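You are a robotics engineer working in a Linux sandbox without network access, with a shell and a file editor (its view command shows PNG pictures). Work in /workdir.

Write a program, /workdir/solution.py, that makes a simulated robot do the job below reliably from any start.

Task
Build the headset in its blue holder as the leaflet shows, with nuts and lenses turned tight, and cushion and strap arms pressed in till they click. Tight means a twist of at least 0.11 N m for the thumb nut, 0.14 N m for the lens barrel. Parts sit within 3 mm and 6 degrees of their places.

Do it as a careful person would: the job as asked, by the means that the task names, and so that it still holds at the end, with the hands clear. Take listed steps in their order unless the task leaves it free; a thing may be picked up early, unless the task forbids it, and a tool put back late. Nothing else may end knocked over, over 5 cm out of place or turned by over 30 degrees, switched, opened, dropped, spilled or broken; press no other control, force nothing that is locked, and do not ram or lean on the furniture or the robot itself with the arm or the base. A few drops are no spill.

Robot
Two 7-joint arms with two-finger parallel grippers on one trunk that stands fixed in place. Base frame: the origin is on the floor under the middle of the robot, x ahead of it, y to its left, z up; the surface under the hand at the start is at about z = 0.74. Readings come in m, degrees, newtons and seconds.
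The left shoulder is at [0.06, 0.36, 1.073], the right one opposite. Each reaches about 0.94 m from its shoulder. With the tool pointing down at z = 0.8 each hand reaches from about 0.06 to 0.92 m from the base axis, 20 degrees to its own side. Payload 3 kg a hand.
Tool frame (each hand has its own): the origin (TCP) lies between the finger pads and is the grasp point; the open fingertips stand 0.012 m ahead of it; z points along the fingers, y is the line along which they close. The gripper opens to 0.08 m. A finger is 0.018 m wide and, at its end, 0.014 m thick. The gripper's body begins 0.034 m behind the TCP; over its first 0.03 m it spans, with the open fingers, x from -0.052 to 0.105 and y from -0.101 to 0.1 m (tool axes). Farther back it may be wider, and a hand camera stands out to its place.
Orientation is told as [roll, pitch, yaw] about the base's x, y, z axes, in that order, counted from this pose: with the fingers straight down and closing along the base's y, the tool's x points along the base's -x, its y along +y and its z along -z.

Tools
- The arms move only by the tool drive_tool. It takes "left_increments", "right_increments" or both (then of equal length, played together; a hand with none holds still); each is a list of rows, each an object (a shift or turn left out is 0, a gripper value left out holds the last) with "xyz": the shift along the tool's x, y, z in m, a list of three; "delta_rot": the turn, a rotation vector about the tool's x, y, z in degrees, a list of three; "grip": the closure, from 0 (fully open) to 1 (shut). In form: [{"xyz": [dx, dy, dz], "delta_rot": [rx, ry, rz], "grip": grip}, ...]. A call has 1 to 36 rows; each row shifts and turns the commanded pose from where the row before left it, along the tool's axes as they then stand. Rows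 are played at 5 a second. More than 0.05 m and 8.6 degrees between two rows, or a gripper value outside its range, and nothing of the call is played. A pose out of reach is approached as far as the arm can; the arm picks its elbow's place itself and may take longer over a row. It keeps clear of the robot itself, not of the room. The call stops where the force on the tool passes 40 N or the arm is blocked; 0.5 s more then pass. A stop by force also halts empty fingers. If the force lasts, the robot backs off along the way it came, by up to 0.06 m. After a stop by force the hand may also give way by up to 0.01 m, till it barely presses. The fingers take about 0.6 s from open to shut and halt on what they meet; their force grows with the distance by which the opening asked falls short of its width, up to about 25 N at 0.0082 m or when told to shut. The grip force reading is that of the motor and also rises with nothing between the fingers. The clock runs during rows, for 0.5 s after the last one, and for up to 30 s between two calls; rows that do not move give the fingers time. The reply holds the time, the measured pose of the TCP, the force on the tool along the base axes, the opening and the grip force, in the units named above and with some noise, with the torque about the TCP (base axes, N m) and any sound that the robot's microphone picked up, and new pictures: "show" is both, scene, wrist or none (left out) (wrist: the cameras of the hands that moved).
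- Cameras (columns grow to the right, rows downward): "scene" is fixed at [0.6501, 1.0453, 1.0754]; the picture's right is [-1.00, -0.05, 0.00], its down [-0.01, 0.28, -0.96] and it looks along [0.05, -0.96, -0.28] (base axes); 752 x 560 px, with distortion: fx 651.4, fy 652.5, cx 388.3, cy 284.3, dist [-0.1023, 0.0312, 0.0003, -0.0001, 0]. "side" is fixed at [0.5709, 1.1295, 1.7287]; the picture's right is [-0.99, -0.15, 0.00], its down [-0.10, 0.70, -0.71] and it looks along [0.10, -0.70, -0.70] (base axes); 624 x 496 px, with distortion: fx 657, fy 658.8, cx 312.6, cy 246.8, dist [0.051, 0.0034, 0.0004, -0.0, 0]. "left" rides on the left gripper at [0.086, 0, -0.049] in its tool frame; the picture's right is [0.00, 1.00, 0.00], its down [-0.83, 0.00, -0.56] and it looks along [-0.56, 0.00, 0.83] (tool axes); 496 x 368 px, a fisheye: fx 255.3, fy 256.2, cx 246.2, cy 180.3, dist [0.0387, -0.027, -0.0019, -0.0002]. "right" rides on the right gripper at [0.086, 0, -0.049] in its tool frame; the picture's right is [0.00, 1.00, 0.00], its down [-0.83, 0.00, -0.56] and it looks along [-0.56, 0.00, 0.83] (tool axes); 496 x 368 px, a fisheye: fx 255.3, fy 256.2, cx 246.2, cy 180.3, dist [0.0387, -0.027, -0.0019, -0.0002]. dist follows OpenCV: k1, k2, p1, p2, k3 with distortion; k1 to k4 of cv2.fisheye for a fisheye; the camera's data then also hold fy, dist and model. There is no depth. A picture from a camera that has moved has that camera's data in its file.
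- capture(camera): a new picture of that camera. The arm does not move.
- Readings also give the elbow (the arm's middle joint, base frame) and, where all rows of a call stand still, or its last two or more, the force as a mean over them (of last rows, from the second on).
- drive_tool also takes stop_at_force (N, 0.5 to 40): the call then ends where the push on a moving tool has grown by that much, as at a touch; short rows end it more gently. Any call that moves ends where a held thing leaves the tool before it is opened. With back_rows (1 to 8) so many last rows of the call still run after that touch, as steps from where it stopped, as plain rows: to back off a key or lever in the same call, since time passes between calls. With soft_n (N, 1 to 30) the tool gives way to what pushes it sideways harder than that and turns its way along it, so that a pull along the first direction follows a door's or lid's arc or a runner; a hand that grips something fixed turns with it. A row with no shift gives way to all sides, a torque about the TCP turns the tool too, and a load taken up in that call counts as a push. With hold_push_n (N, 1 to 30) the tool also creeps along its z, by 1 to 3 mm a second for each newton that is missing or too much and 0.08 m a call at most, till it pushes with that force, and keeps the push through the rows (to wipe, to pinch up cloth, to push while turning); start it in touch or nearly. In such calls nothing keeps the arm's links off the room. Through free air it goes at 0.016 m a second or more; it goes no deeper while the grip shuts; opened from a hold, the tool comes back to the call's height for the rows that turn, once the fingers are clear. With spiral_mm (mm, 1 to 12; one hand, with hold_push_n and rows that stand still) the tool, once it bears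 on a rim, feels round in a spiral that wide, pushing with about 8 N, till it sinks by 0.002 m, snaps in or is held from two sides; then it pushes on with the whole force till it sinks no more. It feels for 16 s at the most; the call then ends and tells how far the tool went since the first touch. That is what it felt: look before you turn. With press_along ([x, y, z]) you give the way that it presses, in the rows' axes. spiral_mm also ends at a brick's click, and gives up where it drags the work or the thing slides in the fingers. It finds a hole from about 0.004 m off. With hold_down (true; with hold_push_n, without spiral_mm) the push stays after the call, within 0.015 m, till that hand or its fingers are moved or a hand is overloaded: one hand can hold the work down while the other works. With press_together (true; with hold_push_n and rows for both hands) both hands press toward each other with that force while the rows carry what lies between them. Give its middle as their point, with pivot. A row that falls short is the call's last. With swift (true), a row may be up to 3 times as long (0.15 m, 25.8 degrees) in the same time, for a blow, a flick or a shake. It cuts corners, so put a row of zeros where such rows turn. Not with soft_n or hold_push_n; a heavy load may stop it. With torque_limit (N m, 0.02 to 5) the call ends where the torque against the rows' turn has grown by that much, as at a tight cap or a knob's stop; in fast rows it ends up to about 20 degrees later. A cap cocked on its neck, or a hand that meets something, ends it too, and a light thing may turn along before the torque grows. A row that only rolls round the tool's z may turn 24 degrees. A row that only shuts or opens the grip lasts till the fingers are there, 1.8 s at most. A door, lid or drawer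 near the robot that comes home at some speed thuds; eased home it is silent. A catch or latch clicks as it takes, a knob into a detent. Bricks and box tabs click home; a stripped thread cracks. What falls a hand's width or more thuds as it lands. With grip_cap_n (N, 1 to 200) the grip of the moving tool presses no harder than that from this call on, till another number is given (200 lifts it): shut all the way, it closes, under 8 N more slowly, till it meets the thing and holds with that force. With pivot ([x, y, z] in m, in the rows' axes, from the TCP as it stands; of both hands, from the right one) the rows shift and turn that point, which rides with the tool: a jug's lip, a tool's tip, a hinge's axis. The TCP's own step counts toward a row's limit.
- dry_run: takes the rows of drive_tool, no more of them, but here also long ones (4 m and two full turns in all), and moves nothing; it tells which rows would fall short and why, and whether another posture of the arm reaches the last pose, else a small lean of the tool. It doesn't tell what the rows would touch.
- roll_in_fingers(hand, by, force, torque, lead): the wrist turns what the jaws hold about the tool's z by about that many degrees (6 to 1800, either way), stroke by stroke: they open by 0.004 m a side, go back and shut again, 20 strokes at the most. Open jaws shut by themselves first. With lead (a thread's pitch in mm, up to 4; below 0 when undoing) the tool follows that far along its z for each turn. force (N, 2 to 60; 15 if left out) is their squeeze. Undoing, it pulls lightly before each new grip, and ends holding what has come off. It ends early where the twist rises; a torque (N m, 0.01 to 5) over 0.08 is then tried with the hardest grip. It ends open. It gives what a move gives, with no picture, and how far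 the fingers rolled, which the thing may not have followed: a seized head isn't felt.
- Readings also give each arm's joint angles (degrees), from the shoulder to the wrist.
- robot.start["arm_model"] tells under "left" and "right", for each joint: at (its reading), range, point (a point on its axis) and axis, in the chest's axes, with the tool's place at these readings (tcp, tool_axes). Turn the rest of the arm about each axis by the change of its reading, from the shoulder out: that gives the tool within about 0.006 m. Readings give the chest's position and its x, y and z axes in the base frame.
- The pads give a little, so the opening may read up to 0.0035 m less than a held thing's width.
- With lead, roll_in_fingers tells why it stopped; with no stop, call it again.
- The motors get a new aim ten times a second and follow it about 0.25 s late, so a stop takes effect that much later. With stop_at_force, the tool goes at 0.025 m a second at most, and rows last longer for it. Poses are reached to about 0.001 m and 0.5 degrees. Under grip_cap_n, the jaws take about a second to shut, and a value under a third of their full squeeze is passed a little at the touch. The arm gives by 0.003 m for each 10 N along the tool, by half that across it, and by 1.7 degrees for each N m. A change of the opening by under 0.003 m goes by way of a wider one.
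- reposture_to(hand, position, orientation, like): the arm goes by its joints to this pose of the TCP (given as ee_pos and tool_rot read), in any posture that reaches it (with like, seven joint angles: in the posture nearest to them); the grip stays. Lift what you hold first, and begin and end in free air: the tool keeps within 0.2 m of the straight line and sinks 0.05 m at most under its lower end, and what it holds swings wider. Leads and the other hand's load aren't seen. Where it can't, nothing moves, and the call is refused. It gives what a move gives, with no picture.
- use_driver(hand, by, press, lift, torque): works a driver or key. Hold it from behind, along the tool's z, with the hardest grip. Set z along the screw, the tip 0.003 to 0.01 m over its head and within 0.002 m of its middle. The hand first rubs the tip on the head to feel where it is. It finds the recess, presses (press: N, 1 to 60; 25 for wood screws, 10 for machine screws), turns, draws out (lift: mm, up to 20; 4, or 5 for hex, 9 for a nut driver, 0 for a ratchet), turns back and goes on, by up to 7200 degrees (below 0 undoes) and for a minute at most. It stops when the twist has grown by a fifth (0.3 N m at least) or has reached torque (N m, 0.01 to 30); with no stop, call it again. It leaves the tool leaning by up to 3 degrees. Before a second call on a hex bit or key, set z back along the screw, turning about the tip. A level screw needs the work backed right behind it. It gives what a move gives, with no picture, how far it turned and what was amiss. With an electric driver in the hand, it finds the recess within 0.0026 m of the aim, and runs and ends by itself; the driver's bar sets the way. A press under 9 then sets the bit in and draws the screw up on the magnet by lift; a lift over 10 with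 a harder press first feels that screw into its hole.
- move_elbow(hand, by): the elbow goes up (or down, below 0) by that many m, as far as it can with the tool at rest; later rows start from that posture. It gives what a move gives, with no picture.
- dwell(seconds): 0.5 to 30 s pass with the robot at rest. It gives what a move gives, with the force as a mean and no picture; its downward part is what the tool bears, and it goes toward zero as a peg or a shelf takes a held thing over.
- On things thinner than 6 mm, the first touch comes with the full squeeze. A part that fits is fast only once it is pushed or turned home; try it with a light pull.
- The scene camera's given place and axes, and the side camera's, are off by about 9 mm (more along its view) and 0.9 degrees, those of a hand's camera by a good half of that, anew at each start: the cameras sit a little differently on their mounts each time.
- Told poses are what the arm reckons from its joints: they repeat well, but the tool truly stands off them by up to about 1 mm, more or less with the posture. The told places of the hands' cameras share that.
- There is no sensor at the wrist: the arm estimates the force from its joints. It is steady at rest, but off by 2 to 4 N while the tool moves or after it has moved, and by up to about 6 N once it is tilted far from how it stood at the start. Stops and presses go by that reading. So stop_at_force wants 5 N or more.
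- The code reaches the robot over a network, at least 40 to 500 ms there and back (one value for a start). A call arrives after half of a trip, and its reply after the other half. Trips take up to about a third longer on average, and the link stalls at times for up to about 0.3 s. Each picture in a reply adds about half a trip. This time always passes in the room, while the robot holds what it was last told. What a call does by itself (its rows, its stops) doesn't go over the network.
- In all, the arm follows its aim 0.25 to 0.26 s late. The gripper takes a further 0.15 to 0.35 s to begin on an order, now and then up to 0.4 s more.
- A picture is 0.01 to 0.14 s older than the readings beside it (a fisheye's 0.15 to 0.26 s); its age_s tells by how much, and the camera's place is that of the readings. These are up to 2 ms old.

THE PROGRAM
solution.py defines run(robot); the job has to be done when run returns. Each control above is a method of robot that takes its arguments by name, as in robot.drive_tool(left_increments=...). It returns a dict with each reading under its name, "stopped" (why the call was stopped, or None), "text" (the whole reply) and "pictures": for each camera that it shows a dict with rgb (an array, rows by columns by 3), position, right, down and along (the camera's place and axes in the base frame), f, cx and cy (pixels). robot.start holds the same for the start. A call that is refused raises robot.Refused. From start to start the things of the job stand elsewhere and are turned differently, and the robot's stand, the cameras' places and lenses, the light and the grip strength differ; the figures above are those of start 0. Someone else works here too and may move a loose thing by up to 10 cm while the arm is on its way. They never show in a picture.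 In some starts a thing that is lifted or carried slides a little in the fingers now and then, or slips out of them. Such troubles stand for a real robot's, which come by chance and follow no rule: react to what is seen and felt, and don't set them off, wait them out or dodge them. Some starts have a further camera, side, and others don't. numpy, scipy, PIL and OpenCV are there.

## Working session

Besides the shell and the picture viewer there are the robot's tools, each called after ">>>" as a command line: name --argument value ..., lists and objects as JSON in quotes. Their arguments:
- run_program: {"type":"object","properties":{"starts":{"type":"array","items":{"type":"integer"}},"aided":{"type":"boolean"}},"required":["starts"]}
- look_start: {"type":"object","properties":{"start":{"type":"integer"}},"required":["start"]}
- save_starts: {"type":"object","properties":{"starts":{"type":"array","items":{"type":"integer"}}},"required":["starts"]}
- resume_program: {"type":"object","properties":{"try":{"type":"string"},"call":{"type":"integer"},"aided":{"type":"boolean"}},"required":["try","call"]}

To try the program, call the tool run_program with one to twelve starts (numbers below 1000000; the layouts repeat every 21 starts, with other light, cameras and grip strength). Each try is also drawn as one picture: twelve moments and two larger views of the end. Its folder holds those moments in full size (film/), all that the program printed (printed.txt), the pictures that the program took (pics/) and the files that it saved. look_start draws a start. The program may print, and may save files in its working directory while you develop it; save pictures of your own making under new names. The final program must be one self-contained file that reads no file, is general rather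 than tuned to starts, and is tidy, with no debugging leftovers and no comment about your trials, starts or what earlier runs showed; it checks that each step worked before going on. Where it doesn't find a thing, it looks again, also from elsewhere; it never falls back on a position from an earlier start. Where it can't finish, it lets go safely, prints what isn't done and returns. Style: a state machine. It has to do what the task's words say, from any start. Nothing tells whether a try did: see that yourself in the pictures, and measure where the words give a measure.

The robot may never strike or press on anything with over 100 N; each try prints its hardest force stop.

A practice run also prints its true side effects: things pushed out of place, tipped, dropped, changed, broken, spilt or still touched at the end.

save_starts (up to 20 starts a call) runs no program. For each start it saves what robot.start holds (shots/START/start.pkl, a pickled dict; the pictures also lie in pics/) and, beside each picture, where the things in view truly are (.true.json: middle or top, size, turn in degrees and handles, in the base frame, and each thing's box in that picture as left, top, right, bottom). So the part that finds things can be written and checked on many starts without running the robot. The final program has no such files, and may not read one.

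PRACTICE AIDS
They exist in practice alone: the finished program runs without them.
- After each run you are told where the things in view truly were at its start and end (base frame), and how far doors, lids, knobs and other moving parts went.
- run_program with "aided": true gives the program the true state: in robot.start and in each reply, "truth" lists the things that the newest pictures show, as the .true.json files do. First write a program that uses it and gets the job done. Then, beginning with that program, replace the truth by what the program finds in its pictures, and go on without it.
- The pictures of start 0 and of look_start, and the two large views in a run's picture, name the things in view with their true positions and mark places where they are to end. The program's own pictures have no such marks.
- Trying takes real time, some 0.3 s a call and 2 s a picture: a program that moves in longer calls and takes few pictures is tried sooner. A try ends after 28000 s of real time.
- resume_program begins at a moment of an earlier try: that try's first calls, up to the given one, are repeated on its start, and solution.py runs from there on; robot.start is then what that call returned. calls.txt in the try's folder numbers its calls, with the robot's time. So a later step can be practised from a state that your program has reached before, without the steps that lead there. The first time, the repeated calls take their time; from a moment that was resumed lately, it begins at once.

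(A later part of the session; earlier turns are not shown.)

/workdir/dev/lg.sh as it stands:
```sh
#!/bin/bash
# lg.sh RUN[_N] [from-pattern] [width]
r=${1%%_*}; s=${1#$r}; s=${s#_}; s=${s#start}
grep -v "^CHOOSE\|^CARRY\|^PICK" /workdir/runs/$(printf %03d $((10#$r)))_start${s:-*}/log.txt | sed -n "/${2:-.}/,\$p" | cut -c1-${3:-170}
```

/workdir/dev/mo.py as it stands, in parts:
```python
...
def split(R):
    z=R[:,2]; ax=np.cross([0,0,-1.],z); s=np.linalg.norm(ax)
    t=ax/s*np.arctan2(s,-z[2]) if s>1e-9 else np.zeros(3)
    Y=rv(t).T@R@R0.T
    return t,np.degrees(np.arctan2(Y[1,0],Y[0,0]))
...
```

View /workdir/v/a.png

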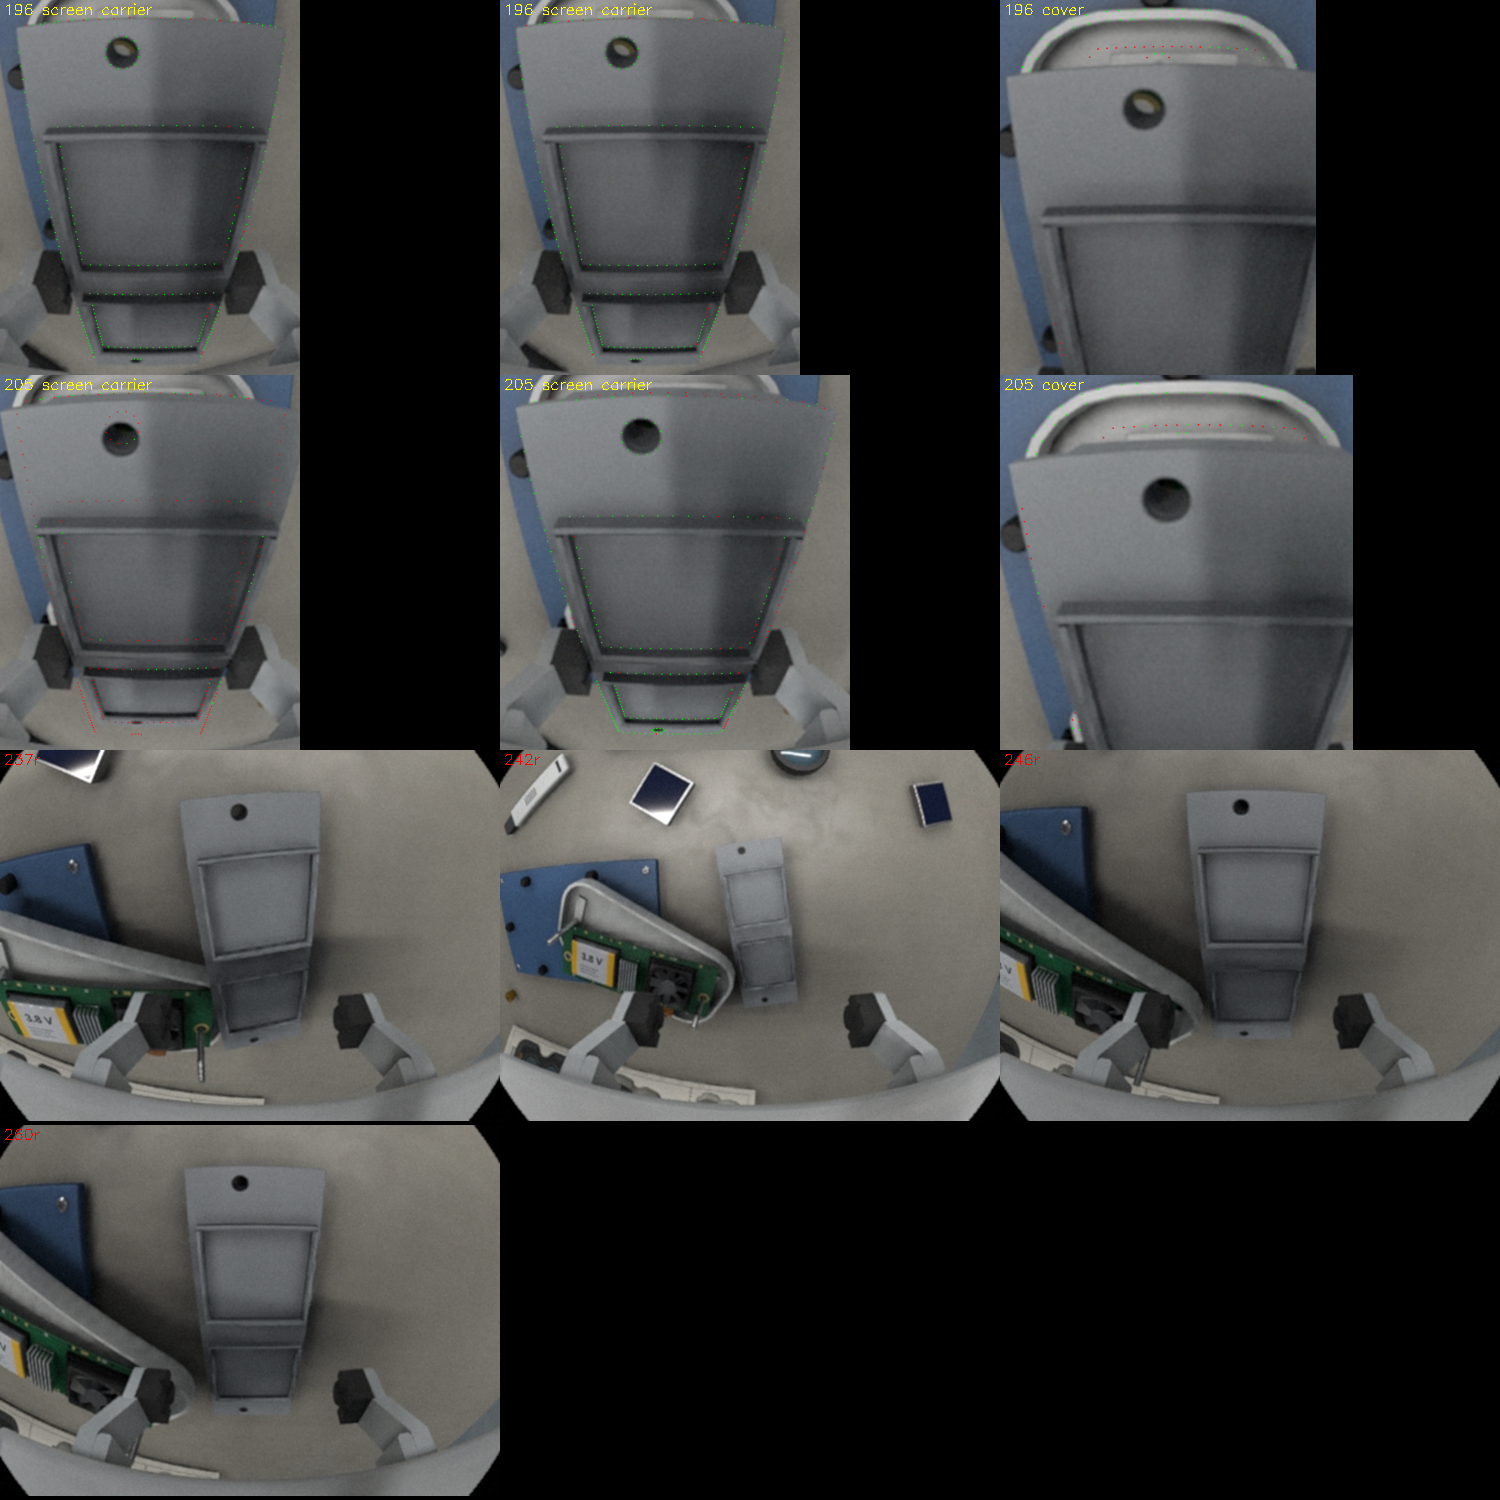

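```bash
cd /workdir; dev/lg.sh 28_32 "INSERT @2[01]" 170 | sed -n 1,28p; echo ......; dev/lg.sh 28_32 "INSERT @40" 170 | sed -n 1,150p | grep -v "^  #.* 2r  "
```

```text
INSERT @209
      TRUE eye screen [0.768, 0.029, 0.794] yaw 0.0 tilt 0 [0.789, 0.799]
     fit p210 eye screen sup 0.54 n120 [0.17 0.04 0.29 -0.03 0.03 0.03]
     fit p210 eye screen sup 0.53 n121 [0.09 0.06 0.39 -0.06 -0.12 0.07]
     fit p210 cover sup 0.61 n402 [-0.12 0.14 0.03 0.01 -0.01 -0.03]
  #211 442s L 2r  [768.0 29.0 799.0] pg[0.26 1.49 9.40 -0.13 0.00 0.16] w42.8 F [0.0 0.9 -1.5] Tz 0.01 q7 -85 
  #212 444s L 7r saf=8.0 [768.4 29.3 794.3] pg[0.05 1.92 4.69 -0.03 -0.30 0.07] w42.8 F [-1.1 1.2 -0.4] Tz -0.06 q7 -86 STOP 6 force
  #213 448s L 20r saf=24.0 [766.6 28.6 794.5] pg[0.70 0.12 4.90 -0.03 -0.10 0.07] w42.8 F [0.8 -1.4 1.7] Tz 0.01 q7 -86 
  #214 449s L 2r  [766.3 29.5 794.6] pg[-0.25 -0.24 5.00 -0.23 0.10 0.04] w42.8 F [0.3 1.2 -1.3] Tz 0.01 q7 -85 
  #215 451s L 5r saf=8.0 [767.0 28.9 794.3] pg[0.46 0.52 4.69 -0.03 -0.30 0.07] w42.8 F [0.5 0.5 -0.2] Tz 0.01 q7 -86 STOP 5 force
      TRUE eye screen [0.767, 0.028, 0.781] yaw 0.0 tilt 1 [0.777, 0.786]
     fit p216 eye screen sup 0.59 n113 [0.02 0.12 0.12 0.01 -0.35 -0.03]
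     fit p216 eye screen sup 0.57 n113 [0.03 0.08 0.12 -0.03 -0.76 0.00]
     fit p216 cover sup 0.56 n417 [0.26 -0.34 0.12 0.01 -0.00 -0.02]
  #217 453s L 5r saf=8.0 [767.5 28.7 794.4] pg[0.55 1.51 4.91 0.08 -0.75 -0.02] w42.8 F [1.5 1.3 0.0] Tz 0.03 q7 -86 STOP 5 force
  #218 457s L 20r saf=24.0 [766.8 28.0 794.4] pg[1.08 0.84 4.92 0.18 -0.15 -0.10] w42.8 F [-1.2 -0.8 4.7] Tz -0.08 q7 -85 
  #219 458s L 2r  [766.0 28.6 794.6] pg[0.39 0.04 5.13 0.18 0.15 -0.00] w42.8 F [-0.5 -0.4 0.7] Tz 0.09 q7 -85 
  #220 460s L 5r saf=8.0 [766.4 28.7 794.4] pg[0.44 0.44 4.92 0.18 -0.35 -0.10] w42.8 F [-1.2 0.5 -0.7] Tz -0.02 q7 -85 STOP 5 force
  #221 461s L 3r  [766.2 28.4 803.9] pg[0.59 0.15 14.42 -0.12 0.15 -0.15] w42.8 F [0.4 -0.8 -0.9] Tz -0.03 q7 -85 
INSERT @221
      TRUE eye screen [0.766, 0.028, 0.791] yaw 0.0 tilt 0 [0.786, 0.796]
     fit p222 eye screen sup 0.59 n121 [-0.04 0.05 0.08 0.05 -0.13 -0.07]
     fit p222 eye screen sup 0.61 n121 [-0.37 0.09 0.30 0.11 -0.10 -0.17]
     fit p222 cover sup 0.50 n417 [-0.13 -0.12 0.16 -0.00 -0.01 -0.04]
  #223 462s L 2r  [766.0 28.9 798.2] pg[0.25 0.14 8.80 0.04 -0.08 -0.16] w42.8 F [-0.8 -0.6 -1.2] Tz 0.15 q7 -85 
  #224 464s L 7r saf=8.0 [767.0 29.2 794.2] pg[0.07 1.17 4.80 0.13 -0.48 -0.15] w42.8 F [0.0 1.0 -0.2] Tz 0.07 q7 -85 STOP 7 force
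  #225 469s L 20r saf=24.0 [765.6 29.8 790.9] pg[-0.71 -0.30 1.51 -0.06 0.12 0.12] w42.8 F [1.4 3.5 -1.0] Tz 0.05 q7 -84 
  #226 470s L 2r  [765.6 29.8 790.9] pg[-0.71 -0.30 1.51 -0.06 0.12 0.12] w42.8 F [1.3 3.1 -0.7] Tz 0.02 q7 -84 
......
INSERT @408
      TRUE face cushion [0.755, 0.001, 0.848] yaw -90.0 tilt 19 [0.805, 0.892]
     fit p409 face cushion sup 0.18 n134 [-0.05 0.04 -0.03 0.06 -0.08 -0.03]
     fit p409 face cushion sup 0.24 n151 [-0.44 0.11 -9.51 0.32 8.25 -0.31]
     fit p409 visor housing sup 0.41 n482 [0.32 0.44 -0.24 -0.00 -0.00 0.09]
  #411 1034s R 14r saf=8.0 [763.1 -83.6 858.4] pg[-0.69 0.29 21.18 0.03 0.12 0.04] w13.2 F [0.2 -1.6 0.1] Tz 0.05 q7 -149 STOP 6 force
  #412 1039s R 20r saf=24.0 [762.9 -85.7 857.0] pg[1.65 0.13 19.34 -0.07 -0.18 -0.06] w13.2 F [-1.3 -3.5 2.0] Tz -0.04 q7 -149 
  #414 1041s R 12r saf=8.0 [762.8 -85.4 857.3] pg[1.43 0.04 19.49 -0.07 -0.28 -0.06] w13.2 F [-1.3 -1.7 0.8] Tz -0.04 q7 -149 STOP 4 force
  #415 1046s R 20r saf=24.0 [763.3 -85.4 857.0] pg[1.35 0.69 19.34 -0.07 -0.18 -0.16] w13.2 F [-0.1 -3.7 3.0] Tz 0.11 q7 -149 
  #417 1048s R 12r saf=8.0 [763.3 -84.5 857.6] pg[0.37 0.47 20.09 -0.17 -0.08 -0.06] w13.2 F [0.2 -2.0 -0.8] Tz 0.19 q7 -149 STOP 4 force
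      TRUE face cushion [0.76, 0.002, 0.849] yaw -92.0 tilt 18 [0.795, 0.904]
     fit p418 face cushion sup 0.13 n134 [0.05 0.03 0.03 -0.04 -0.04 0.05]
     fit p418 face cushion sup 0.29 n143 [0.21 -0.01 -2.68 0.30 5.05 -0.31]
     fit p418 visor housing sup 0.34 n483 [0.08 -0.76 -0.27 -0.00 -0.02 -0.51]
  #419 1050s R 4r  [760.2 -83.1 869.4] pg[-1.57 -1.48 29.96 0.17 0.41 0.09] w13.2 F [1.9 0.5 -0.9] Tz 0.10 q7 -151 
INSERT @419
      TRUE face cushion [0.757, 0.003, 0.862] yaw -93.0 tilt 23 [0.804, 0.921]
     fit p420 face cushion sup 0.14 n144 [-0.01 0.06 -0.02 -0.01 -0.09 0.02]
     fit p420 face cushion sup 0.13 n142 [-0.02 -0.08 -2.28 -0.18 -1.68 0.18]
     fit p420 visor housing sup 0.38 n426 [0.02 0.11 0.02 -0.00 -0.01 -0.21]
  #422 1053s R 15r saf=8.0 [761.2 -83.9 858.9] pg[-0.74 0.72 19.45 0.88 0.42 -0.18] w13.2 F [2.4 -0.4 0.7] Tz 0.07 q7 -150 STOP 7 force
  #423 1058s R 20r saf=24.0 [761.5 -83.7 858.7] pg[-0.33 -0.79 18.23 -0.61 -0.29 0.18] w13.2 F [0.8 -1.0 2.7] Tz 0.11 q7 -151 
  #425 1060s R 12r saf=8.0 [761.9 -83.7 858.6] pg[-0.41 -0.20 18.27 -0.41 -0.18 0.17] w13.2 F [0.6 0.0 -0.6] Tz 0.09 q7 -151 STOP 5 force
  #426 1065s R 20r saf=24.0 [761.7 -84.3 858.3] pg[0.10 -0.13 18.11 -0.11 -0.08 0.16] w13.2 F [0.0 -0.8 3.5] Tz 0.19 q7 -151 
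  #428 1067s R 12r saf=8.0 [762.4 -84.0 858.2] pg[-0.29 0.49 18.16 -0.21 0.02 0.15] w13.2 F [0.5 0.3 -0.4] Tz 0.18 q7 -151 STOP 5 force
      TRUE face cushion [0.761, 0.002, 0.858] yaw -94.0 tilt 23 [0.795, 0.92]
     fit p429 face cushion sup 0.11 n146 [-0.12 0.08 -0.14 0.13 -0.04 -0.16]
     fit p429 face cushion sup 0.23 n153 [-0.49 0.06 -7.73 0.15 1.01 -0.07]
     fit p429 visor housing sup 0.28 n491 [-0.49 0.06 -0.28 0.00 -0.00 0.06]
  #430 1069s R 5r  [759.6 -84.3 877.4] pg[0.03 -1.77 29.55 -0.01 -0.03 0.16] w13.2 F [-0.4 0.8 -0.5] Tz 0.27 q7 -151 
INSERT @430
      TRUE face cushion [0.759, 0.002, 0.877] yaw -94.0 tilt 23 [0.814, 0.94]
     fit p431 face cushion sup 0.13 n153 [-0.05 0.02 -0.05 0.06 -0.05 -0.06]
     fit p431 face cushion sup 0.16 n154 [-0.24 -0.03 0.36 0.04 -0.84 -0.13]
     fit p431 visor housing sup 0.25 n484 [-0.32 -0.18 -0.07 0.00 -0.00 0.10]
  #433 1073s R 14r saf=8.0 [761.0 -84.3 858.8] pg[0.00 0.53 10.95 0.44 0.01 -0.11] w13.2 F [-0.7 -2.0 0.2] Tz -0.01 q7 -151 STOP 11 force
  #434 1078s R 20r saf=24.0 [761.3 -85.2 858.4] pg[0.90 0.58 10.55 0.04 0.00 -0.21] w13.2 F [1.6 -3.3 2.3] Tz 0.01 q7 -151 
  #436 1080s R 8r saf=8.0 [760.5 -84.0 858.8] pg[-0.39 -0.55 11.10 -0.16 0.10 -0.12] w13.2 F [1.2 -1.8 0.7] Tz 0.02 q7 -151 STOP 4 force
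      TRUE face cushion [0.76, 0.002, 0.859] yaw -94.0 tilt 23 [0.796, 0.923]
     fit p437 face cushion sup 0.10 n151 [-0.08 0.17 -0.08 0.13 0.01 -0.12]
     fit p437 face cushion sup 0.25 n151 [-0.68 0.09 0.19 0.02 2.07 -0.25]
     fit p437 visor housing sup 0.25 n492 [0.01 -0.19 -0.10 -0.00 -0.00 0.14]
  #438 1082s R 5r  [759.5 -83.7 877.8] pg[-0.38 -1.37 29.92 -0.29 -0.13 0.13] w12.8 F [-0.1 -1.1 -1.1] Tz 0.12 q7 -152 
PUT_BACK @438
SET_DOWN @438
  #439 1091s R 36r  [610.5 -125.6 814.3] pg[0.30 0.89 17.43 -0.41 -0.08 0.47] w12.8 F [0.4 -1.0 -0.8] Tz 0.20 q7 26 
  #440 1091s R 1r  [609.4 -126.0 814.4] pg[0.70 -1.09 17.53 -0.41 -0.08 -0.13] w12.8 F [0.5 -0.2 -1.0] Tz 0.12 q7 27 
  #441 1094s R 8r saf=8.0 [611.3 -124.9 801.3] pg[-0.12 1.40 4.86 0.09 -0.37 -0.07] w12.8 F [0.4 0.4 -0.7] Tz 0.16 q7 27 STOP 8 force
  #443 1096s R 4r  [611.0 -124.9 846.4] [-1.1 -7.7 0.9] w17.8 F [0.1 -0.7 -1.5] Tz 0.19 q7 27 
APPROACH @443 face cushion <- face cushion right tilt 0 final cost 2.0 open 27 [611.4 -209.9 89.9]
  #444 1103s R 27r  [612.1 -125.4 831.5] [0.0 0.2 179.7] w26.8 F [0.0 0.5 0.0] Tz 0.17 q7 -137 
      TRUE face cushion [0.609, -0.212, 0.767] yaw 83.0 tilt 0 [0.74, 0.794]
     fit p445 face cushion sup 0.23 n252 [-0.52 -2.75 -0.12 0.00 0.00 -0.99]
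     fit p445 face cushion sup 0.48 n269 [-0.45 0.70 0.00 0.01 -0.02 -6.81]
  #446 1104s R 3r  [621.0 -126.0 808.6] [0.1 0.1 173.1] w26.8 F [0.4 -1.0 -0.3] Tz 0.15 q7 -131 
  #447 1106s R 7r saf=8.0 [621.5 -125.6 787.0] [0.1 0.1 173.1] w26.8 F [0.3 -0.6 0.8] Tz 0.13 q7 -130 
      TRUE face cushion [0.609, -0.21, 0.767] yaw 83.0 tilt 0 [0.74, 0.794]
     fit p449 face cushion sup 0.42 n155 [0.16 0.20 0.01 -0.04 -0.02 0.27]
  #450 1115s R 31r  [759.6 -85.6 868.4] pg[0.68 0.74 30.66 -0.24 0.08 -0.27] w13.4 F [-1.3 -2.1 -1.0] Tz 0.08 q7 22 
INSERT @450
      TRUE face cushion [0.763, -0.001, 0.848] yaw -90.0 tilt 0 [0.821, 0.876]
     fit p451 face cushion sup 0.41 n154 [0.03 -0.05 0.00 0.04 0.11 -0.12]
     fit p451 face cushion sup 0.38 n150 [0.09 0.07 0.98 -0.01 1.00 -0.19]
     fit p451 visor housing sup 0.38 n609 [0.38 -0.05 -0.29 0.00 -0.00 -0.37]
  #453 1120s R 14r saf=8.0 [758.4 -86.0 838.1] pg[0.72 -0.81 0.41 -0.25 0.12 0.38] w13.2 F [0.3 -0.4 1.6] Tz 0.24 q7 21 STOP 14 force
      TRUE face cushion [0.761, -0.001, 0.82] yaw -90.0 tilt 1 [0.791, 0.849]
     fit p454 face cushion sup 0.37 n125 [0.28 -0.14 0.13 0.27 -0.24 -0.29]
     fit p454 face cushion sup 0.35 n126 [0.39 0.09 0.93 0.26 0.19 -0.14]
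     fit p454 visor housing sup 0.26 n458 [0.51 -0.20 -0.43 0.00 -0.02 0.55]
CLICK @454
  #455 1121s R 5r  [758.9 -85.7 838.0] pg[0.42 0.39 0.69 0.09 0.28 0.29] w13.2 F [-4.8 -3.4 14.1] Tz 0.37 q7 21 
  #456 1123s R 3r  [758.7 -85.7 838.1] pg[0.34 0.26 0.94 -0.01 0.38 0.19] w13.2 F [0.3 -1.0 1.1] Tz 0.27 q7 21 
PRESS @457
  #458 1126s R 4r  [758.7 -85.9 877.7] [0.1 0.2 -0.1] w18.4 F [0.9 -1.0 -0.5] Tz 0.23 q7 21 
  #459 1130s R 21r  [759.8 0.6 862.2] [-0.2 9.9 127.4] w80.0 F [0.6 -0.2 1.1] Tz 0.31 q7 -88 
  #461 1136s R 18r saf=21 [762.2 1.0 841.3] [-1.1 9.8 127.2] w80.0 F [0.4 -0.5 2.3] Tz 0.15 q7 -87 heard: snap | STOP 18 force
INSPECT @461
  #462 1137s R 4r  [762.7 0.7 880.0] [-0.8 9.8 127.3] w80.0 F [0.6 -1.3 0.6] Tz 0.18 q7 -88 
      TRUE face cushion [0.761, 0.0, 0.818] yaw -90.0 tilt 0 [0.791, 0.845]
     fit p463 visor housing sup 0.31 n561 [-0.26 1.11 -0.30 -0.00 -0.00 0.01]
     fit p463 face cushion sup 0.50 n246 [-0.02 0.67 -0.61 -0.06 0.02 0.11]
     fit p463 face cushion sup 0.54 n246 [0.11 0.20 -1.33 -1.32 0.28 -0.22]
APPROACH @463 left strap arm <- strap arm left tilt 0 stage cost 1.6 open 38.5 [575.1 23.9 104.9]
  #464 1146s R 21r  [400.4 -469.8 1011.6] [-0.1 0.1 0.2] w80.0 F [1.1 -0.4 0.8] Tz 0.20 q7 -16 
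  #465 1151s L 20r  [573.7 28.3 800.2] [-0.3 0.0 -74.9] w38.4 F [0.1 -0.3 0.2] Tz 0.17 q7 -41 
      TRUE strap arm [0.577, 0.026, 0.745] yaw 105.0 tilt 90 [0.74, 0.751]
     fit p466 strap arm sup 0.65 n144 [1.03 -2.14 -0.13 0.00 0.00 -0.16]
  #467 1152s L 3r  [575.7 29.4 777.2] [-0.3 0.0 -74.9] w38.4 F [0.4 0.1 -0.8] Tz 0.13 q7 -41 
  #468 1154s L 7r saf=8.0 [575.4 29.8 755.7] [0.2 0.1 -75.4] w38.4 F [0.0 0.9 -0.3] Tz 0.09 q7 -41 
      TRUE strap arm [0.576, 0.025, 0.746] yaw -111.0 tilt 90 [0.74, 0.751]
     fit p470 strap arm sup 0.41 n122 [0.03 -0.13 -0.02 -0.00 0.00 -0.12]
SET_DOWN @470
  #471 1159s L 14r  [605.5 -7.9 773.7] pg[-0.21 -0.29 18.08 0.04 -0.14 -0.27] w24.0 F [0.0 0.6 0.2] Tz 0.04 q7 -1 
  #472 1161s L 8r saf=8.0 [605.7 -8.2 755.6] pg[0.05 -0.07 -0.02 0.04 -0.14 0.23] w24.0 F [0.8 0.3 1.5] Tz 0.25 q7 -0 
  #474 1164s L 4r  [605.4 -7.4 799.3] [0.1 0.0 -29.8] w29.2 F [-0.2 0.2 -0.8] Tz 0.04 q7 0 
APPROACH @474 left strap arm <- strap arm left tilt 45 final cost 0.6 open 38.5 [609.9 -10.0 150.2]
  #475 1175s L 32r  [590.6 1.0 801.6] [-0.2 45.0 150.1] w38.0 F [1.6 0.3 -2.6] Tz 0.23 q7 -54 
      TRUE strap arm [0.609, -0.01, 0.745] yaw 151.0 tilt 90 [0.74, 0.751]
     fit p476 strap arm sup 0.69 n131 [-1.18 0.63 -0.07 -0.00 -0.00 0.06]
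  #477 1176s L 3r  [591.1 -0.5 778.7] [-0.1 45.0 150.2] w38.0 F [2.5 0.7 -1.7] Tz 0.20 q7 -53 
  #478 1178s L 7r saf=8.0 [591.6 -0.2 756.9] [-0.1 45.0 150.2] w38.0 F [1.1 0.7 -2.4] Tz 0.26 q7 -52 
      TRUE strap arm [0.609, -0.01, 0.746] yaw 96.0 tilt 90 [0.74, 0.751]
     fit p480 strap arm sup 0.65 n86 [1.54 0.11 -0.05 -0.00 -0.01 -0.10]
  #481 1188s L 36r  [763.7 116.2 919.4] pg[-5.08 1.95 67.65 0.65 -0.92 0.34] w24.4 F [-3.9 6.8 29.4] Tz -0.16 q7 -80 
  #482 1189s L 3r  [764.5 116.5 913.2] pg[-5.38 2.64 61.45 0.44 -0.92 0.23] w24.0 F [-1.1 -0.9 -1.6] Tz -0.04 q7 -80 stops so far: 1, the hardest at 40 N | STOP 2: the fo
      STOPPED stopped in row 2 (left hand): the force on the tool passed its limit at 40 N (the readings are from after the stop); the commanded pose is now the measured 
BACK_OFF @482
  #483 1190s L 4r  [764.5 116.1 953.3] pg[-4.95 2.60 101.57 0.37 -1.02 0.16] w24.0 F [-0.6 0.2 -3.0] Tz -0.07 q7 -79 stops so far: 1, the hardest at 40 N
PUT_BACK @483
SET_DOWN @483
  #484 1196s L 26r  [600.3 187.6 774.8] pg[-0.00 -0.15 18.08 -0.02 0.26 -0.26] w24.0 F [-1.5 -1.7 -2.8] Tz -0.11 q7 47 stops so far: 1, the hardest at 40 N
  #485 1198s L 8r saf=8.0 [601.2 188.5 758.8] pg[-0.74 0.93 2.15 0.07 -0.02 0.25] w24.0 F [-1.3 -1.3 -1.9] Tz -0.16 q7 46 stops so far: 1, the hardest at 40 N | STOP 8 fo
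  #487 1201s L 4r  [600.9 188.5 803.8] [-0.2 44.9 60.3] w30.0 F [-1.1 -1.3 -3.0] Tz -0.14 q7 47 stops so far: 1, the hardest at 40 N
APPROACH @487 left strap arm <- strap arm left tilt 45 final cost 0.6 open 38.5 [590.9 170.7 60.3]
  #488 1205s L 3r  [607.0 198.8 801.3] [-0.1 45.0 60.2] w38.0 F [-2.1 -1.7 -3.6] Tz -0.16 q7 47 stops so far: 1, the hardest at 40 N
      TRUE strap arm [0.595, 0.178, 0.745] yaw 61.0 tilt 90 [0.74, 0.751]
     fit p489 strap arm sup 0.47 n131 [-3.33 -0.01 -0.05 0.00 -0.00 0.02]
     fit p489 strap arm sup 0.66 n131 [7.49 -0.05 -0.03 -0.00 -0.00 0.05]
APPROACH @489 left strap arm <- strap arm left tilt 45 final cost 0.6 open 38.5 [594.7 177.2 60.3]
  #490 1209s L 3r  [610.7 204.8 801.8] [-0.2 44.9 60.2] w38.0 F [-0.8 -1.8 -4.0] Tz -0.15 q7 47 stops so far: 1, the hardest at 40 N
      TRUE strap arm [0.595, 0.178, 0.745] yaw 61.0 tilt 90 [0.74, 0.751]
     fit p491 strap arm sup 0.67 n131 [-0.49 0.02 -0.05 -0.00 -0.00 0.15]
  #492 1210s L 3r  [610.2 205.1 778.5] [-0.1 45.0 60.3] w38.0 F [-2.1 -1.8 -2.8] Tz -0.15 q7 46 stops so far: 1, the hardest at 40 N
  #493 1212s L 7r saf=8.0 [610.3 204.8 756.7] [-0.1 45.0 60.2] w38.0 F [-2.6 -1.7 -2.8] Tz -0.01 q7 45 stops so far: 1, the hardest at 40 N
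      TRUE strap arm [0.595, 0.178, 0.746] yaw 90.0 tilt 90 [0.74, 0.751]
     fit p495 strap arm sup 0.57 n109 [0.18 0.31 -0.03 -0.00 -0.00 -0.07]
  #496 1222s L 36r  [761.9 110.0 945.8] pg[0.75 0.02 82.18 -0.10 0.09 0.39] w24.2 F [-0.3 -2.1 -3.6] Tz 0.00 q7 -83 stops so far: 1, the hardest at 40 N
  #497 1224s L 6r  [761.5 110.7 896.4] pg[-0.01 -0.42 32.75 -0.17 0.19 0.42] w24.2 F [-0.7 0.0 -2.7] Tz 0.03 q7 -85 stops so far: 1, the hardest at 40 N
INSERT @497
      TRUE strap arm [0.761, 0.098, 0.866] yaw -90.0 tilt 2 [0.806, 0.926]
     fit p498 strap arm sup 0.42 n109 [-0.16 0.07 0.08 0.23 0.05 0.01]
     fit p498 strap arm sup 0.41 n108 [-0.25 0.03 0.10 0.34 0.07 0.02]
```

```bash
cd /workdir; cat > dev/fitstats.py <<'P'
import sys,re,glob,collections,numpy as np
S=collections.defaultdict(list)
for r in sys.argv[1:]:
 for f in glob.glob('/workdir/runs/%03d_start*/log.txt'%int(r)):
    st=None;cur=None;k=0
    for l in open(f):
        m=re.match('([A-Z_]+) @',l)
        if m:
            st=m.group(1);k=0
            if st=='APPROACH': x=l.split('<-')[1].split(); cur=x[x.index('tilt')-2]
        m=re.match(r'\s+fit p\d+ (.*) sup ([\d.]+) n(\d+) \[(.*)\]',l)
        if m and st in('INSERT','INSPECT','APPROACH','CARRY'):
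            k+=1
            if k<=3: S[cur,st,k].append([float(m.group(2)),int(m.group(3))]+[float(v) for v in m.group(4).split()])
np.set_printoptions(suppress=True,precision=2,linewidth=200)
for key in sorted(S):
    if (key[1],key[2]) in (('INSERT',1),('INSERT',3),('INSPECT',2),('APPROACH',1),('CARRY',3)):
        a=np.array(S[key]); print('%-8s %-8s %d'%key,'N%d'%len(a),'sup %.2f %.2f %.2f'%tuple(np.percentile(a[:,0],[0,20,50])),'n %d %d'%tuple(np.percentile(a[:,1],[0,50])),'mean',a[:,[2,3,4,7]].mean(0),'sd',a[:,[2,3,4,7]].std(0))
P
python3 dev/fitstats.py 27 28; grep -h -B3 "left the tool" runs/02*/log.txt | grep -v "TRUE\|fit\|STOPPED" | cut -c1-200
```

```text
arm      APPROACH 1 N29 sup 0.47 0.61 0.65 n 131 131 mean [-0.54  0.21 -0.11  0.03] sd [1.   1.13 0.07 0.41]
arm      INSERT   1 N13 sup 0.36 0.42 0.44 n 72 89 mean [-0.01  0.03 -0.02  0.  ] sd [0.07 0.05 0.07 0.01]
arm      INSERT   3 N13 sup 0.36 0.39 0.41 n 209 232 mean [ 0.18  0.09  0.04 -0.03] sd [0.6  0.36 0.19 0.18]
arm      INSPECT  2 N12 sup 0.43 0.51 0.53 n 110 112 mean [ 0.98 -0.06 -0.02 -0.07] sd [0.76 0.11 0.17 0.13]
barrel   APPROACH 1 N17 sup 0.35 0.54 0.57 n 119 132 mean [ 0.27  0.13 -0.03  0.  ] sd [1.11 0.55 0.05 0.  ]
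barrel   INSERT   1 N12 sup 0.45 0.47 0.48 n 114 116 mean [ 0.04 -0.02 -0.07  0.  ] sd [0.03 0.06 0.04 0.  ]
barrel   INSERT   3 N12 sup 0.46 0.52 0.53 n 453 557 mean [-0.05 -0.02 -0.44  0.  ] sd [0.42 0.34 0.13 0.16]
barrel   INSPECT  2 N12 sup 0.37 0.39 0.43 n 130 131 mean [-0.26  0.17 -0.11  0.  ] sd [0.12 0.13 0.08 0.  ]
battery  APPROACH 1 N10 sup 0.48 0.66 0.68 n 101 107 mean [-0.26 -0.76 -0.03 -0.  ] sd [0.95 0.94 0.08 0.54]
battery  INSERT   1 N7 sup 0.64 0.65 0.66 n 84 85 mean [ 0.03  0.06 -0.08  0.01] sd [0.03 0.09 0.07 0.05]
battery  INSERT   3 N7 sup 0.44 0.45 0.49 n 435 470 mean [-0.01 -0.49 -0.13  0.02] sd [0.79 0.34 0.1  0.22]
battery  INSPECT  2 N7 sup 0.28 0.70 0.74 n 89 100 mean [-0.15 -0.07  0.26  0.06] sd [0.24 0.72 0.11 0.2 ]
board    APPROACH 1 N12 sup 0.58 0.64 0.67 n 354 385 mean [ 0.07  1.03 -0.29  0.19] sd [1.23 0.87 0.06 0.48]
board    INSERT   1 N19 sup 0.13 0.26 0.63 n 293 301 mean [ 0.03 -0.   -0.16  0.03] sd [0.19 0.12 0.23 0.13]
board    INSERT   3 N19 sup 0.60 0.83 0.84 n 106 114 mean [-0.32 -0.23 -0.05 -0.01] sd [0.28 0.3  0.15 0.25]
board    INSPECT  2 N7 sup 0.50 0.52 0.58 n 344 389 mean [ 0.11  0.05 -0.04  0.01] sd [0.47 0.48 0.24 0.08]
carrier  APPROACH 1 N33 sup 0.22 0.27 0.30 n 256 300 mean [-0.57 -0.24 -0.09 -0.21] sd [1.66 1.42 0.12 0.81]
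carrier  INSERT   1 N12 sup 0.22 0.50 0.57 n 134 233 mean [ 0.01  0.04 -0.05  0.  ] sd [0.1  0.17 0.09 0.1 ]
carrier  INSERT   3 N12 sup 0.18 0.23 0.42 n 33 81 mean [0.01 0.07 0.11 0.02] sd [0.95 0.18 0.14 0.18]
carrier  INSPECT  2 N6 sup 0.51 0.59 0.60 n 251 270 mean [-0.19  0.07  0.55  0.02] sd [0.31 0.47 0.47 0.09]
cushion  APPROACH 1 N7 sup 0.23 0.40 0.42 n 244 268 mean [-0.99 -0.42 -0.12 -0.16] sd [0.83 1.15 0.1  0.59]
cushion  INSERT   1 N9 sup 0.13 0.16 0.41 n 134 156 mean [-0.01  0.03 -0.06 -0.07] sd [0.03 0.07 0.05 0.06]
cushion  INSERT   3 N9 sup 0.25 0.38 0.41 n 426 570 mean [ 0.    0.06 -0.32  0.04] sd [0.61 0.28 0.2  0.19]
cushion  INSPECT  2 N6 sup 0.44 0.48 0.49 n 235 245 mean [ 0.02  0.37 -0.58  0.01] sd [0.2  0.23 0.09 0.11]
fan      APPROACH 1 N10 sup 0.14 0.66 0.69 n 80 84 mean [ 0.58  0.12 -0.07  0.04] sd [0.84 0.57 0.06 0.52]
fan      INSERT   1 N10 sup 0.46 0.48 0.52 n 56 60 mean [-0.02  0.03 -0.08 -0.  ] sd [0.03 0.05 0.05 0.03]
fan      INSERT   3 N10 sup 0.45 0.48 0.51 n 341 464 mean [-0.09  0.03 -0.18  0.04] sd [0.51 0.5  0.22 0.27]
fan      INSPECT  2 N7 sup 0.33 0.39 0.57 n 66 70 mean [-0.08  0.15  0.05  0.02] sd [0.33 0.44 0.11 0.11]
housing  APPROACH 1 N8 sup 0.45 0.54 0.55 n 537 584 mean [-0.2   1.03 -0.4  -0.02] sd [1.67 0.42 0.09 0.09]
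housing  INSERT   1 N6 sup 0.22 0.38 0.47 n 418 487 mean [-0.01 -0.01 -0.4   0.03] sd [0.11 0.09 0.11 0.05]
housing  INSERT   3 N6 sup 0.42 0.42 0.45 n 86 163 mean [ 0.33  0.18 -0.01  0.02] sd [0.53 0.6  0.18 0.17]
housing  INSPECT  2 N6 sup 0.52 0.53 0.53 n 533 560 mean [-0.18  0.01 -0.35  0.03] sd [0.55 0.65 0.13 0.23]
module   APPROACH 1 N20 sup 0.25 0.73 0.74 n 65 67 mean [ 0.26 -0.03 -0.02  0.99] sd [0.74 1.62 0.03 2.7 ]
module   INSERT   1 N16 sup 0.60 0.62 0.65 n 47 47 mean [ 0.03 -0.02 -0.   -0.  ] sd [0.08 0.06 0.04 0.01]
module   INSERT   3 N16 sup 0.69 0.70 0.78 n 273 317 mean [ 0.03  0.15 -0.05  0.04] sd [0.23 0.27 0.21 0.05]
module   INSPECT  2 N16 sup 0.37 0.70 0.73 n 65 74 mean [0.09 0.03 0.01 0.01] sd [0.33 0.37 0.09 0.09]
nut      APPROACH 1 N16 sup 0.05 0.65 0.69 n 62 72 mean [-0.21 -0.17 -0.07  0.  ] sd [1.28 0.81 0.04 0.  ]
nut      INSERT   1 N12 sup 0.65 0.65 0.69 n 47 50 mean [-0.    0.01 -0.03  0.  ] sd [0.01 0.02 0.01 0.  ]
nut      INSERT   3 N12 sup 0.43 0.52 0.54 n 364 387 mean [-0.02 -0.19 -0.3  -0.18] sd [0.56 0.77 0.11 0.16]
nut      INSPECT  2 N12 sup 0.62 0.66 0.69 n 71 72 mean [-0.04  0.12 -0.13  0.  ] sd [0.22 0.39 0.13 0.  ]
screen   APPROACH 1 N16 sup 0.54 0.63 0.65 n 145 153 mean [ 0.21 -0.23 -0.12 -0.2 ] sd [0.68 0.6  0.06 0.56]
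screen   INSERT   1 N14 sup 0.39 0.43 0.55 n 113 121 mean [ 0.02  0.01 -0.08  0.01] sd [0.1  0.17 0.2  0.05]
screen   INSERT   3 N14 sup 0.41 0.48 0.53 n 346 421 mean [-0.46 -0.09  0.04  0.06] sd [0.68 0.34 0.24 0.17]
screen   INSPECT  2 N12 sup 0.09 0.62 0.67 n 130 143 mean [-0.07 -0.16 -0.04  0.01] sd [0.46 0.5  0.16 0.18]
CARRY @117
  #118 262s L 18r  [755.9 130.0 826.2] pg[-4.44 -11.77 52.07 -0.20 -0.01 4.82] w0.0 F [0.5 1.5 -0.4] Tz 0.16 q7 -45 STOP 14: the held thing left the tool cmd=meas
--
CARRY @343
  #344 854s L 36r  [565.9 135.1 857.9] pg[100.27 -191.61 9.75 126.33 2.46 -126.11] w0.0 F [-3.2 2.5 -1.1] Tz 0.37 q7 42 STOP 8: the held thing left the tool cmd=meas
--
CARRY @368
  #369 909s R 36r  [759.6 -14.9 937.7] pg[4.23 -1.43 85.07 -1.02 0.04 -0.97] w0.0 F [-1.1 0.0 -1.5] Tz -0.18 q7 -97 heard: thud | STOP 36: the held thing left the tool cmd=meas
--
CHOOSE @195
APPROACH @195 visor housing <- visor housing right tilt -20 final cost 1.5 open 39 [870.8 -332.4 -89.6]
  #196 408s R 21r  [774.0 -99.8 830.9] [-2.4 9.3 83.9] w39.6 F [1.3 0.7 -0.8] Tz 0.00 q7 -56 STOP 5: the held thing left the tool cmd=meas
```

```bash
cd /workdir; dev/lg.sh 28_35 "INSERT @1[89]" 170 | sed -n 1,26p; echo ....; dev/lg.sh 28_21 "APPROACH @11" 170 | sed -n 1,32p
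```

```text
INSERT @188
      TRUE eye screen [0.766, -0.083, 0.794] yaw -90.0 tilt 0 [0.789, 0.799]
     fit p189 eye screen sup 0.63 n121 [0.05 0.03 0.13 -0.06 -0.20 0.10]
     fit p189 eye screen sup 0.66 n120 [0.29 -0.09 -0.17 -0.19 -0.80 0.20]
     fit p189 cover sup 0.56 n576 [-1.73 -0.46 -0.12 0.01 0.00 0.30]
  #190 401s R 2r  [766.2 -81.5 799.5] pg[-0.01 -0.51 9.42 0.06 0.09 -0.01] w42.7 F [0.5 -0.7 -0.1] Tz 0.02 q7 -60 
  #191 403s R 7r saf=8.0 [767.1 -81.7 790.6] pg[0.16 0.42 0.52 0.16 0.19 0.00] w42.7 F [0.9 -1.5 2.2] Tz 0.11 q7 -60 
      TRUE eye screen [0.767, -0.082, 0.778] yaw -90.0 tilt 0 [0.773, 0.782]
     fit p192 eye screen sup 0.64 n101 [-0.01 -0.09 -0.09 -0.03 0.15 0.00]
     fit p192 eye screen sup 0.67 n105 [0.38 -0.20 -0.55 -0.12 -0.08 0.02]
     fit p192 cover sup 0.62 n474 [0.24 0.23 -0.03 0.01 0.01 -0.07]
  #193 405s R 2r  [766.7 -82.1 788.1] [-0.1 10.0 89.9] w49.2 F [1.1 1.2 -0.7] Tz -0.04 q7 -60 
INSPECT @193
  #194 406s R 4r  [766.9 -82.4 828.0] [-0.1 9.9 89.9] w49.4 F [1.1 1.0 -3.5] Tz 0.02 q7 -60 
      TRUE eye screen [0.767, -0.082, 0.818] yaw -90.0 tilt 3 [0.812, 0.823]
     fit p195 cover sup 0.24 n670 [0.05 0.06 -0.08 0.00 0.00 0.22]
     fit p195 eye screen sup 0.09 n153 [0.00 -0.01 0.01 0.00 0.01 0.01]
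     fit p195 eye screen sup 0.26 n105 [2.88 -0.23 -6.65 0.53 -1.13 0.55]
APPROACH @195 visor housing <- visor housing right tilt -20 final cost 1.5 open 39 [870.8 -332.4 -89.6]
  #196 408s R 21r  [774.0 -99.8 830.9] [-2.4 9.3 83.9] w39.6 F [1.3 0.7 -0.8] Tz 0.00 q7 -56 STOP 5: the held thing left the tool cmd=meas
      STOPPED stopped in row 5 (right hand): the held thing left the tool; the commanded pose is now the measured one
BACK_OFF @196
  #197 410s R 4r  [773.4 -98.3 871.2] [-2.4 9.2 84.2] w39.6 F [0.1 0.6 -2.5] Tz 0.06 q7 -56 
APPROACH @197 visor housing <- visor housing right tilt 20 final cost 1.5 open 39 [870.8 -332.4 -89.6]
  #198 414s R 18r  [876.3 -330.8 821.2] [-0.1 19.9 -179.4] w39.6 F [0.2 1.1 -0.6] Tz -0.07 q7 -164 
      TRUE visor housing [0.871, -0.332, 0.757] yaw -90.0 tilt 0 [0.74, 0.774]
....
APPROACH @111 battery <- battery left tilt 0 final cost 1.7 open 50 [631.5 205.9 148.3]
  #112 253s L 15r  [641.0 199.6 802.1] [-0.2 0.1 -31.8] w49.7 F [-1.0 1.2 0.6] Tz 0.09 q7 12 
      TRUE flat battery [0.632, 0.207, 0.745] yaw -32.0 tilt 0 [0.74, 0.75]
     fit p113 battery sup 0.68 n107 [-0.25 -0.75 -0.00 0.00 -0.01 -0.13]
  #114 255s L 3r  [641.5 200.5 778.8] [-0.2 0.1 -31.8] w49.7 F [-1.3 1.3 0.4] Tz 0.19 q7 12 
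  #115 257s L 7r saf=8.0 [641.8 200.9 756.4] [-0.2 0.1 -31.8] w49.7 F [-0.1 2.2 1.4] Tz 0.25 q7 13 
  #116 258s L 2r  [642.0 201.0 756.5] [0.0 -0.2 -31.8] w34.7 F [-0.1 1.8 -0.6] Tz 0.25 q7 13 
      TRUE flat battery [0.633, 0.207, 0.745] yaw -32.0 tilt 0 [0.74, 0.75]
     fit p117 battery sup 0.63 n89 [-0.20 -0.64 -0.03 0.00 0.01 -0.04]
  #118 262s L 18r  [755.9 130.0 826.2] pg[-4.44 -11.77 52.07 -0.20 -0.01 4.82] w0.0 F [0.5 1.5 -0.4] Tz 0.16 q7 -45 STOP 14: the held thing left the tool cmd=meas
      STOPPED stopped in row 14 (left hand): the held thing left the tool; the commanded pose is now the measured one
RECOVER @118
  #119 264s L 3r  [755.6 131.6 856.6] [-0.2 -0.2 -85.0] w0.0 F [0.4 -0.2 -0.8] Tz 0.26 q7 -46 
RELOCATE @119
  #120 265s L 5r  [754.5 150.5 897.7] [-0.2 15.1 -84.9] w80.1 F [0.2 -0.1 1.3] Tz 0.21 q7 -45 
      TRUE flat battery [0.674, 0.175, 0.749] yaw -82.0 tilt 12 [0.74, 0.759]
     seen p121 battery [(0.25, '[673 174 97]')]
  #122 270s L 12r  [747.1 145.2 897.9] [0.3 15.2 -24.7] w80.1 F [1.4 1.0 -0.1] Tz 0.21 q7 6 
      TRUE flat battery [0.674, 0.175, 0.749] yaw -82.0 tilt 12 [0.74, 0.759]
     seen p123 battery [(0.25, '[673 175 98]'), (0.12, '[667 216 99]')]
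  #124 275s L 12r  [754.4 150.0 897.1] [0.0 15.0 -84.7] w80.1 F [-0.8 0.6 0.4] Tz 0.23 q7 -44 
      TRUE flat battery [0.674, 0.175, 0.749] yaw -82.0 tilt 12 [0.74, 0.759]
     seen p125 battery [(0.25, '[673 174 97]')]
APPROACH @125 battery <- battery left tilt 20 stage cost 1.8 open 62 [673.4 174.4 97.4]
  #126 282s L 20r  [672.1 174.7 804.0] [0.0 19.9 -172.6] w61.9 F [-0.4 2.3 0.7] Tz 0.23 q7 -100 
      TRUE flat battery [0.674, 0.175, 0.749] yaw -82.0 tilt 12 [0.74, 0.759]
     fit p127 battery sup 0.48 n106 [-0.23 -0.49 0.05 0.00 -0.00 -0.52]
     fit p127 battery sup 0.48 n105 [-0.22 -0.50 0.06 0.00 -0.00 -0.53]
  #128 284s L 3r  [672.2 174.3 781.3] [0.0 19.9 -173.1] w61.9 F [0.1 1.3 1.0] Tz 0.29 q7 -99 
  #129 286s L 7r saf=8.0 [673.3 174.0 759.3] [0.0 19.9 -173.1] w61.9 F [-0.4 1.1 1.6] Tz 0.35 q7 -97 
  #130 288s L 2r  [673.3 174.0 759.4] [-0.1 19.9 -173.1] w47.3 F [-0.8 0.6 1.1] Tz 0.42 q7 -97 
      TRUE flat battery [0.674, 0.175, 0.749] yaw -82.0 tilt 12 [0.74, 0.759]
```

```bash
cd /workdir; python3 dev/fv.py 28_35 2 192r 195r && echo ok; sed -n '/^19[1-6] /p' runs/028_start35/calls.txt | cut -c1-400; dev/lg.sh 28_33 "INSERT @7" 170 | sed -n 1,20p
```

```text
ok
191 403.2 s drive_tool
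192 403.3 s capture
193 404.9 s drive_tool
194 406.3 s drive_tool
195 406.4 s capture
196 408.2 s drive_tool
INSERT @73
      TRUE camera module [0.726, -0.096, 0.782] yaw -90.0 tilt 0 [0.774, 0.79]
     fit p74 camera module sup 0.60 n47 [-0.03 -0.05 -0.01 -0.00 0.07 0.00]
     fit p74 camera module sup 0.61 n47 [0.03 -0.05 0.01 -0.02 0.58 0.02]
     fit p74 cover sup 0.72 n356 [0.31 0.33 -0.13 0.01 0.02 0.06]
  #75 192s L 2r  [724.8 -97.6 788.7] pg[0.23 -0.45 14.30 0.08 0.09 0.12] w15.0 F [1.3 0.9 0.2] Tz -0.01 q7 -107 
  #76 194s L 10r saf=8.0 [725.2 -98.2 774.3] pg[0.83 -0.01 -0.10 0.18 0.09 0.12] w15.0 F [-1.1 1.6 2.3] Tz 0.22 q7 -107 
      TRUE camera module [0.726, -0.098, 0.76] yaw -90.0 tilt 0 [0.752, 0.768]
     fit p77 camera module sup 0.64 n47 [0.07 0.00 -0.01 -0.00 -0.11 0.00]
     fit p77 camera module sup 0.65 n47 [0.15 0.00 -0.32 -0.00 -0.53 -0.01]
     fit p77 cover sup 0.73 n346 [0.37 -0.09 -0.14 0.01 0.01 0.05]
  #78 198s L 2r  [725.5 -98.2 772.1] [0.0 29.9 -179.7] w22.8 F [0.6 1.2 -0.3] Tz -0.02 q7 -107 
INSPECT @78
  #79 200s L 4r  [725.4 -98.3 811.1] [0.1 29.9 -179.7] w20.4 F [0.1 1.7 -1.6] Tz 0.06 q7 -108 
      TRUE camera module [0.782, -0.089, 0.76] yaw -141.0 tilt 90 [0.752, 0.768]
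     fit p80 cover sup 0.74 n355 [-0.71 0.64 -0.13 0.00 0.02 0.08]
     fit p80 camera module sup 0.37 n83 [0.21 0.58 0.19 -0.04 0.00 0.01]
     fit p80 camera module sup 0.43 n56 [0.24 -2.86 -2.45 1.05 0.09 0.03]
APPROACH @80 main board <- main board left tilt 20 final cost 0.4 open 30 [720.9 132.4 -9.1]
  #81 206s L 23r  [721.1 131.9 805.8] [0.0 20.0 -99.3] w29.5 F [-0.8 -0.2 -0.5] Tz -0.02 q7 -60 
```

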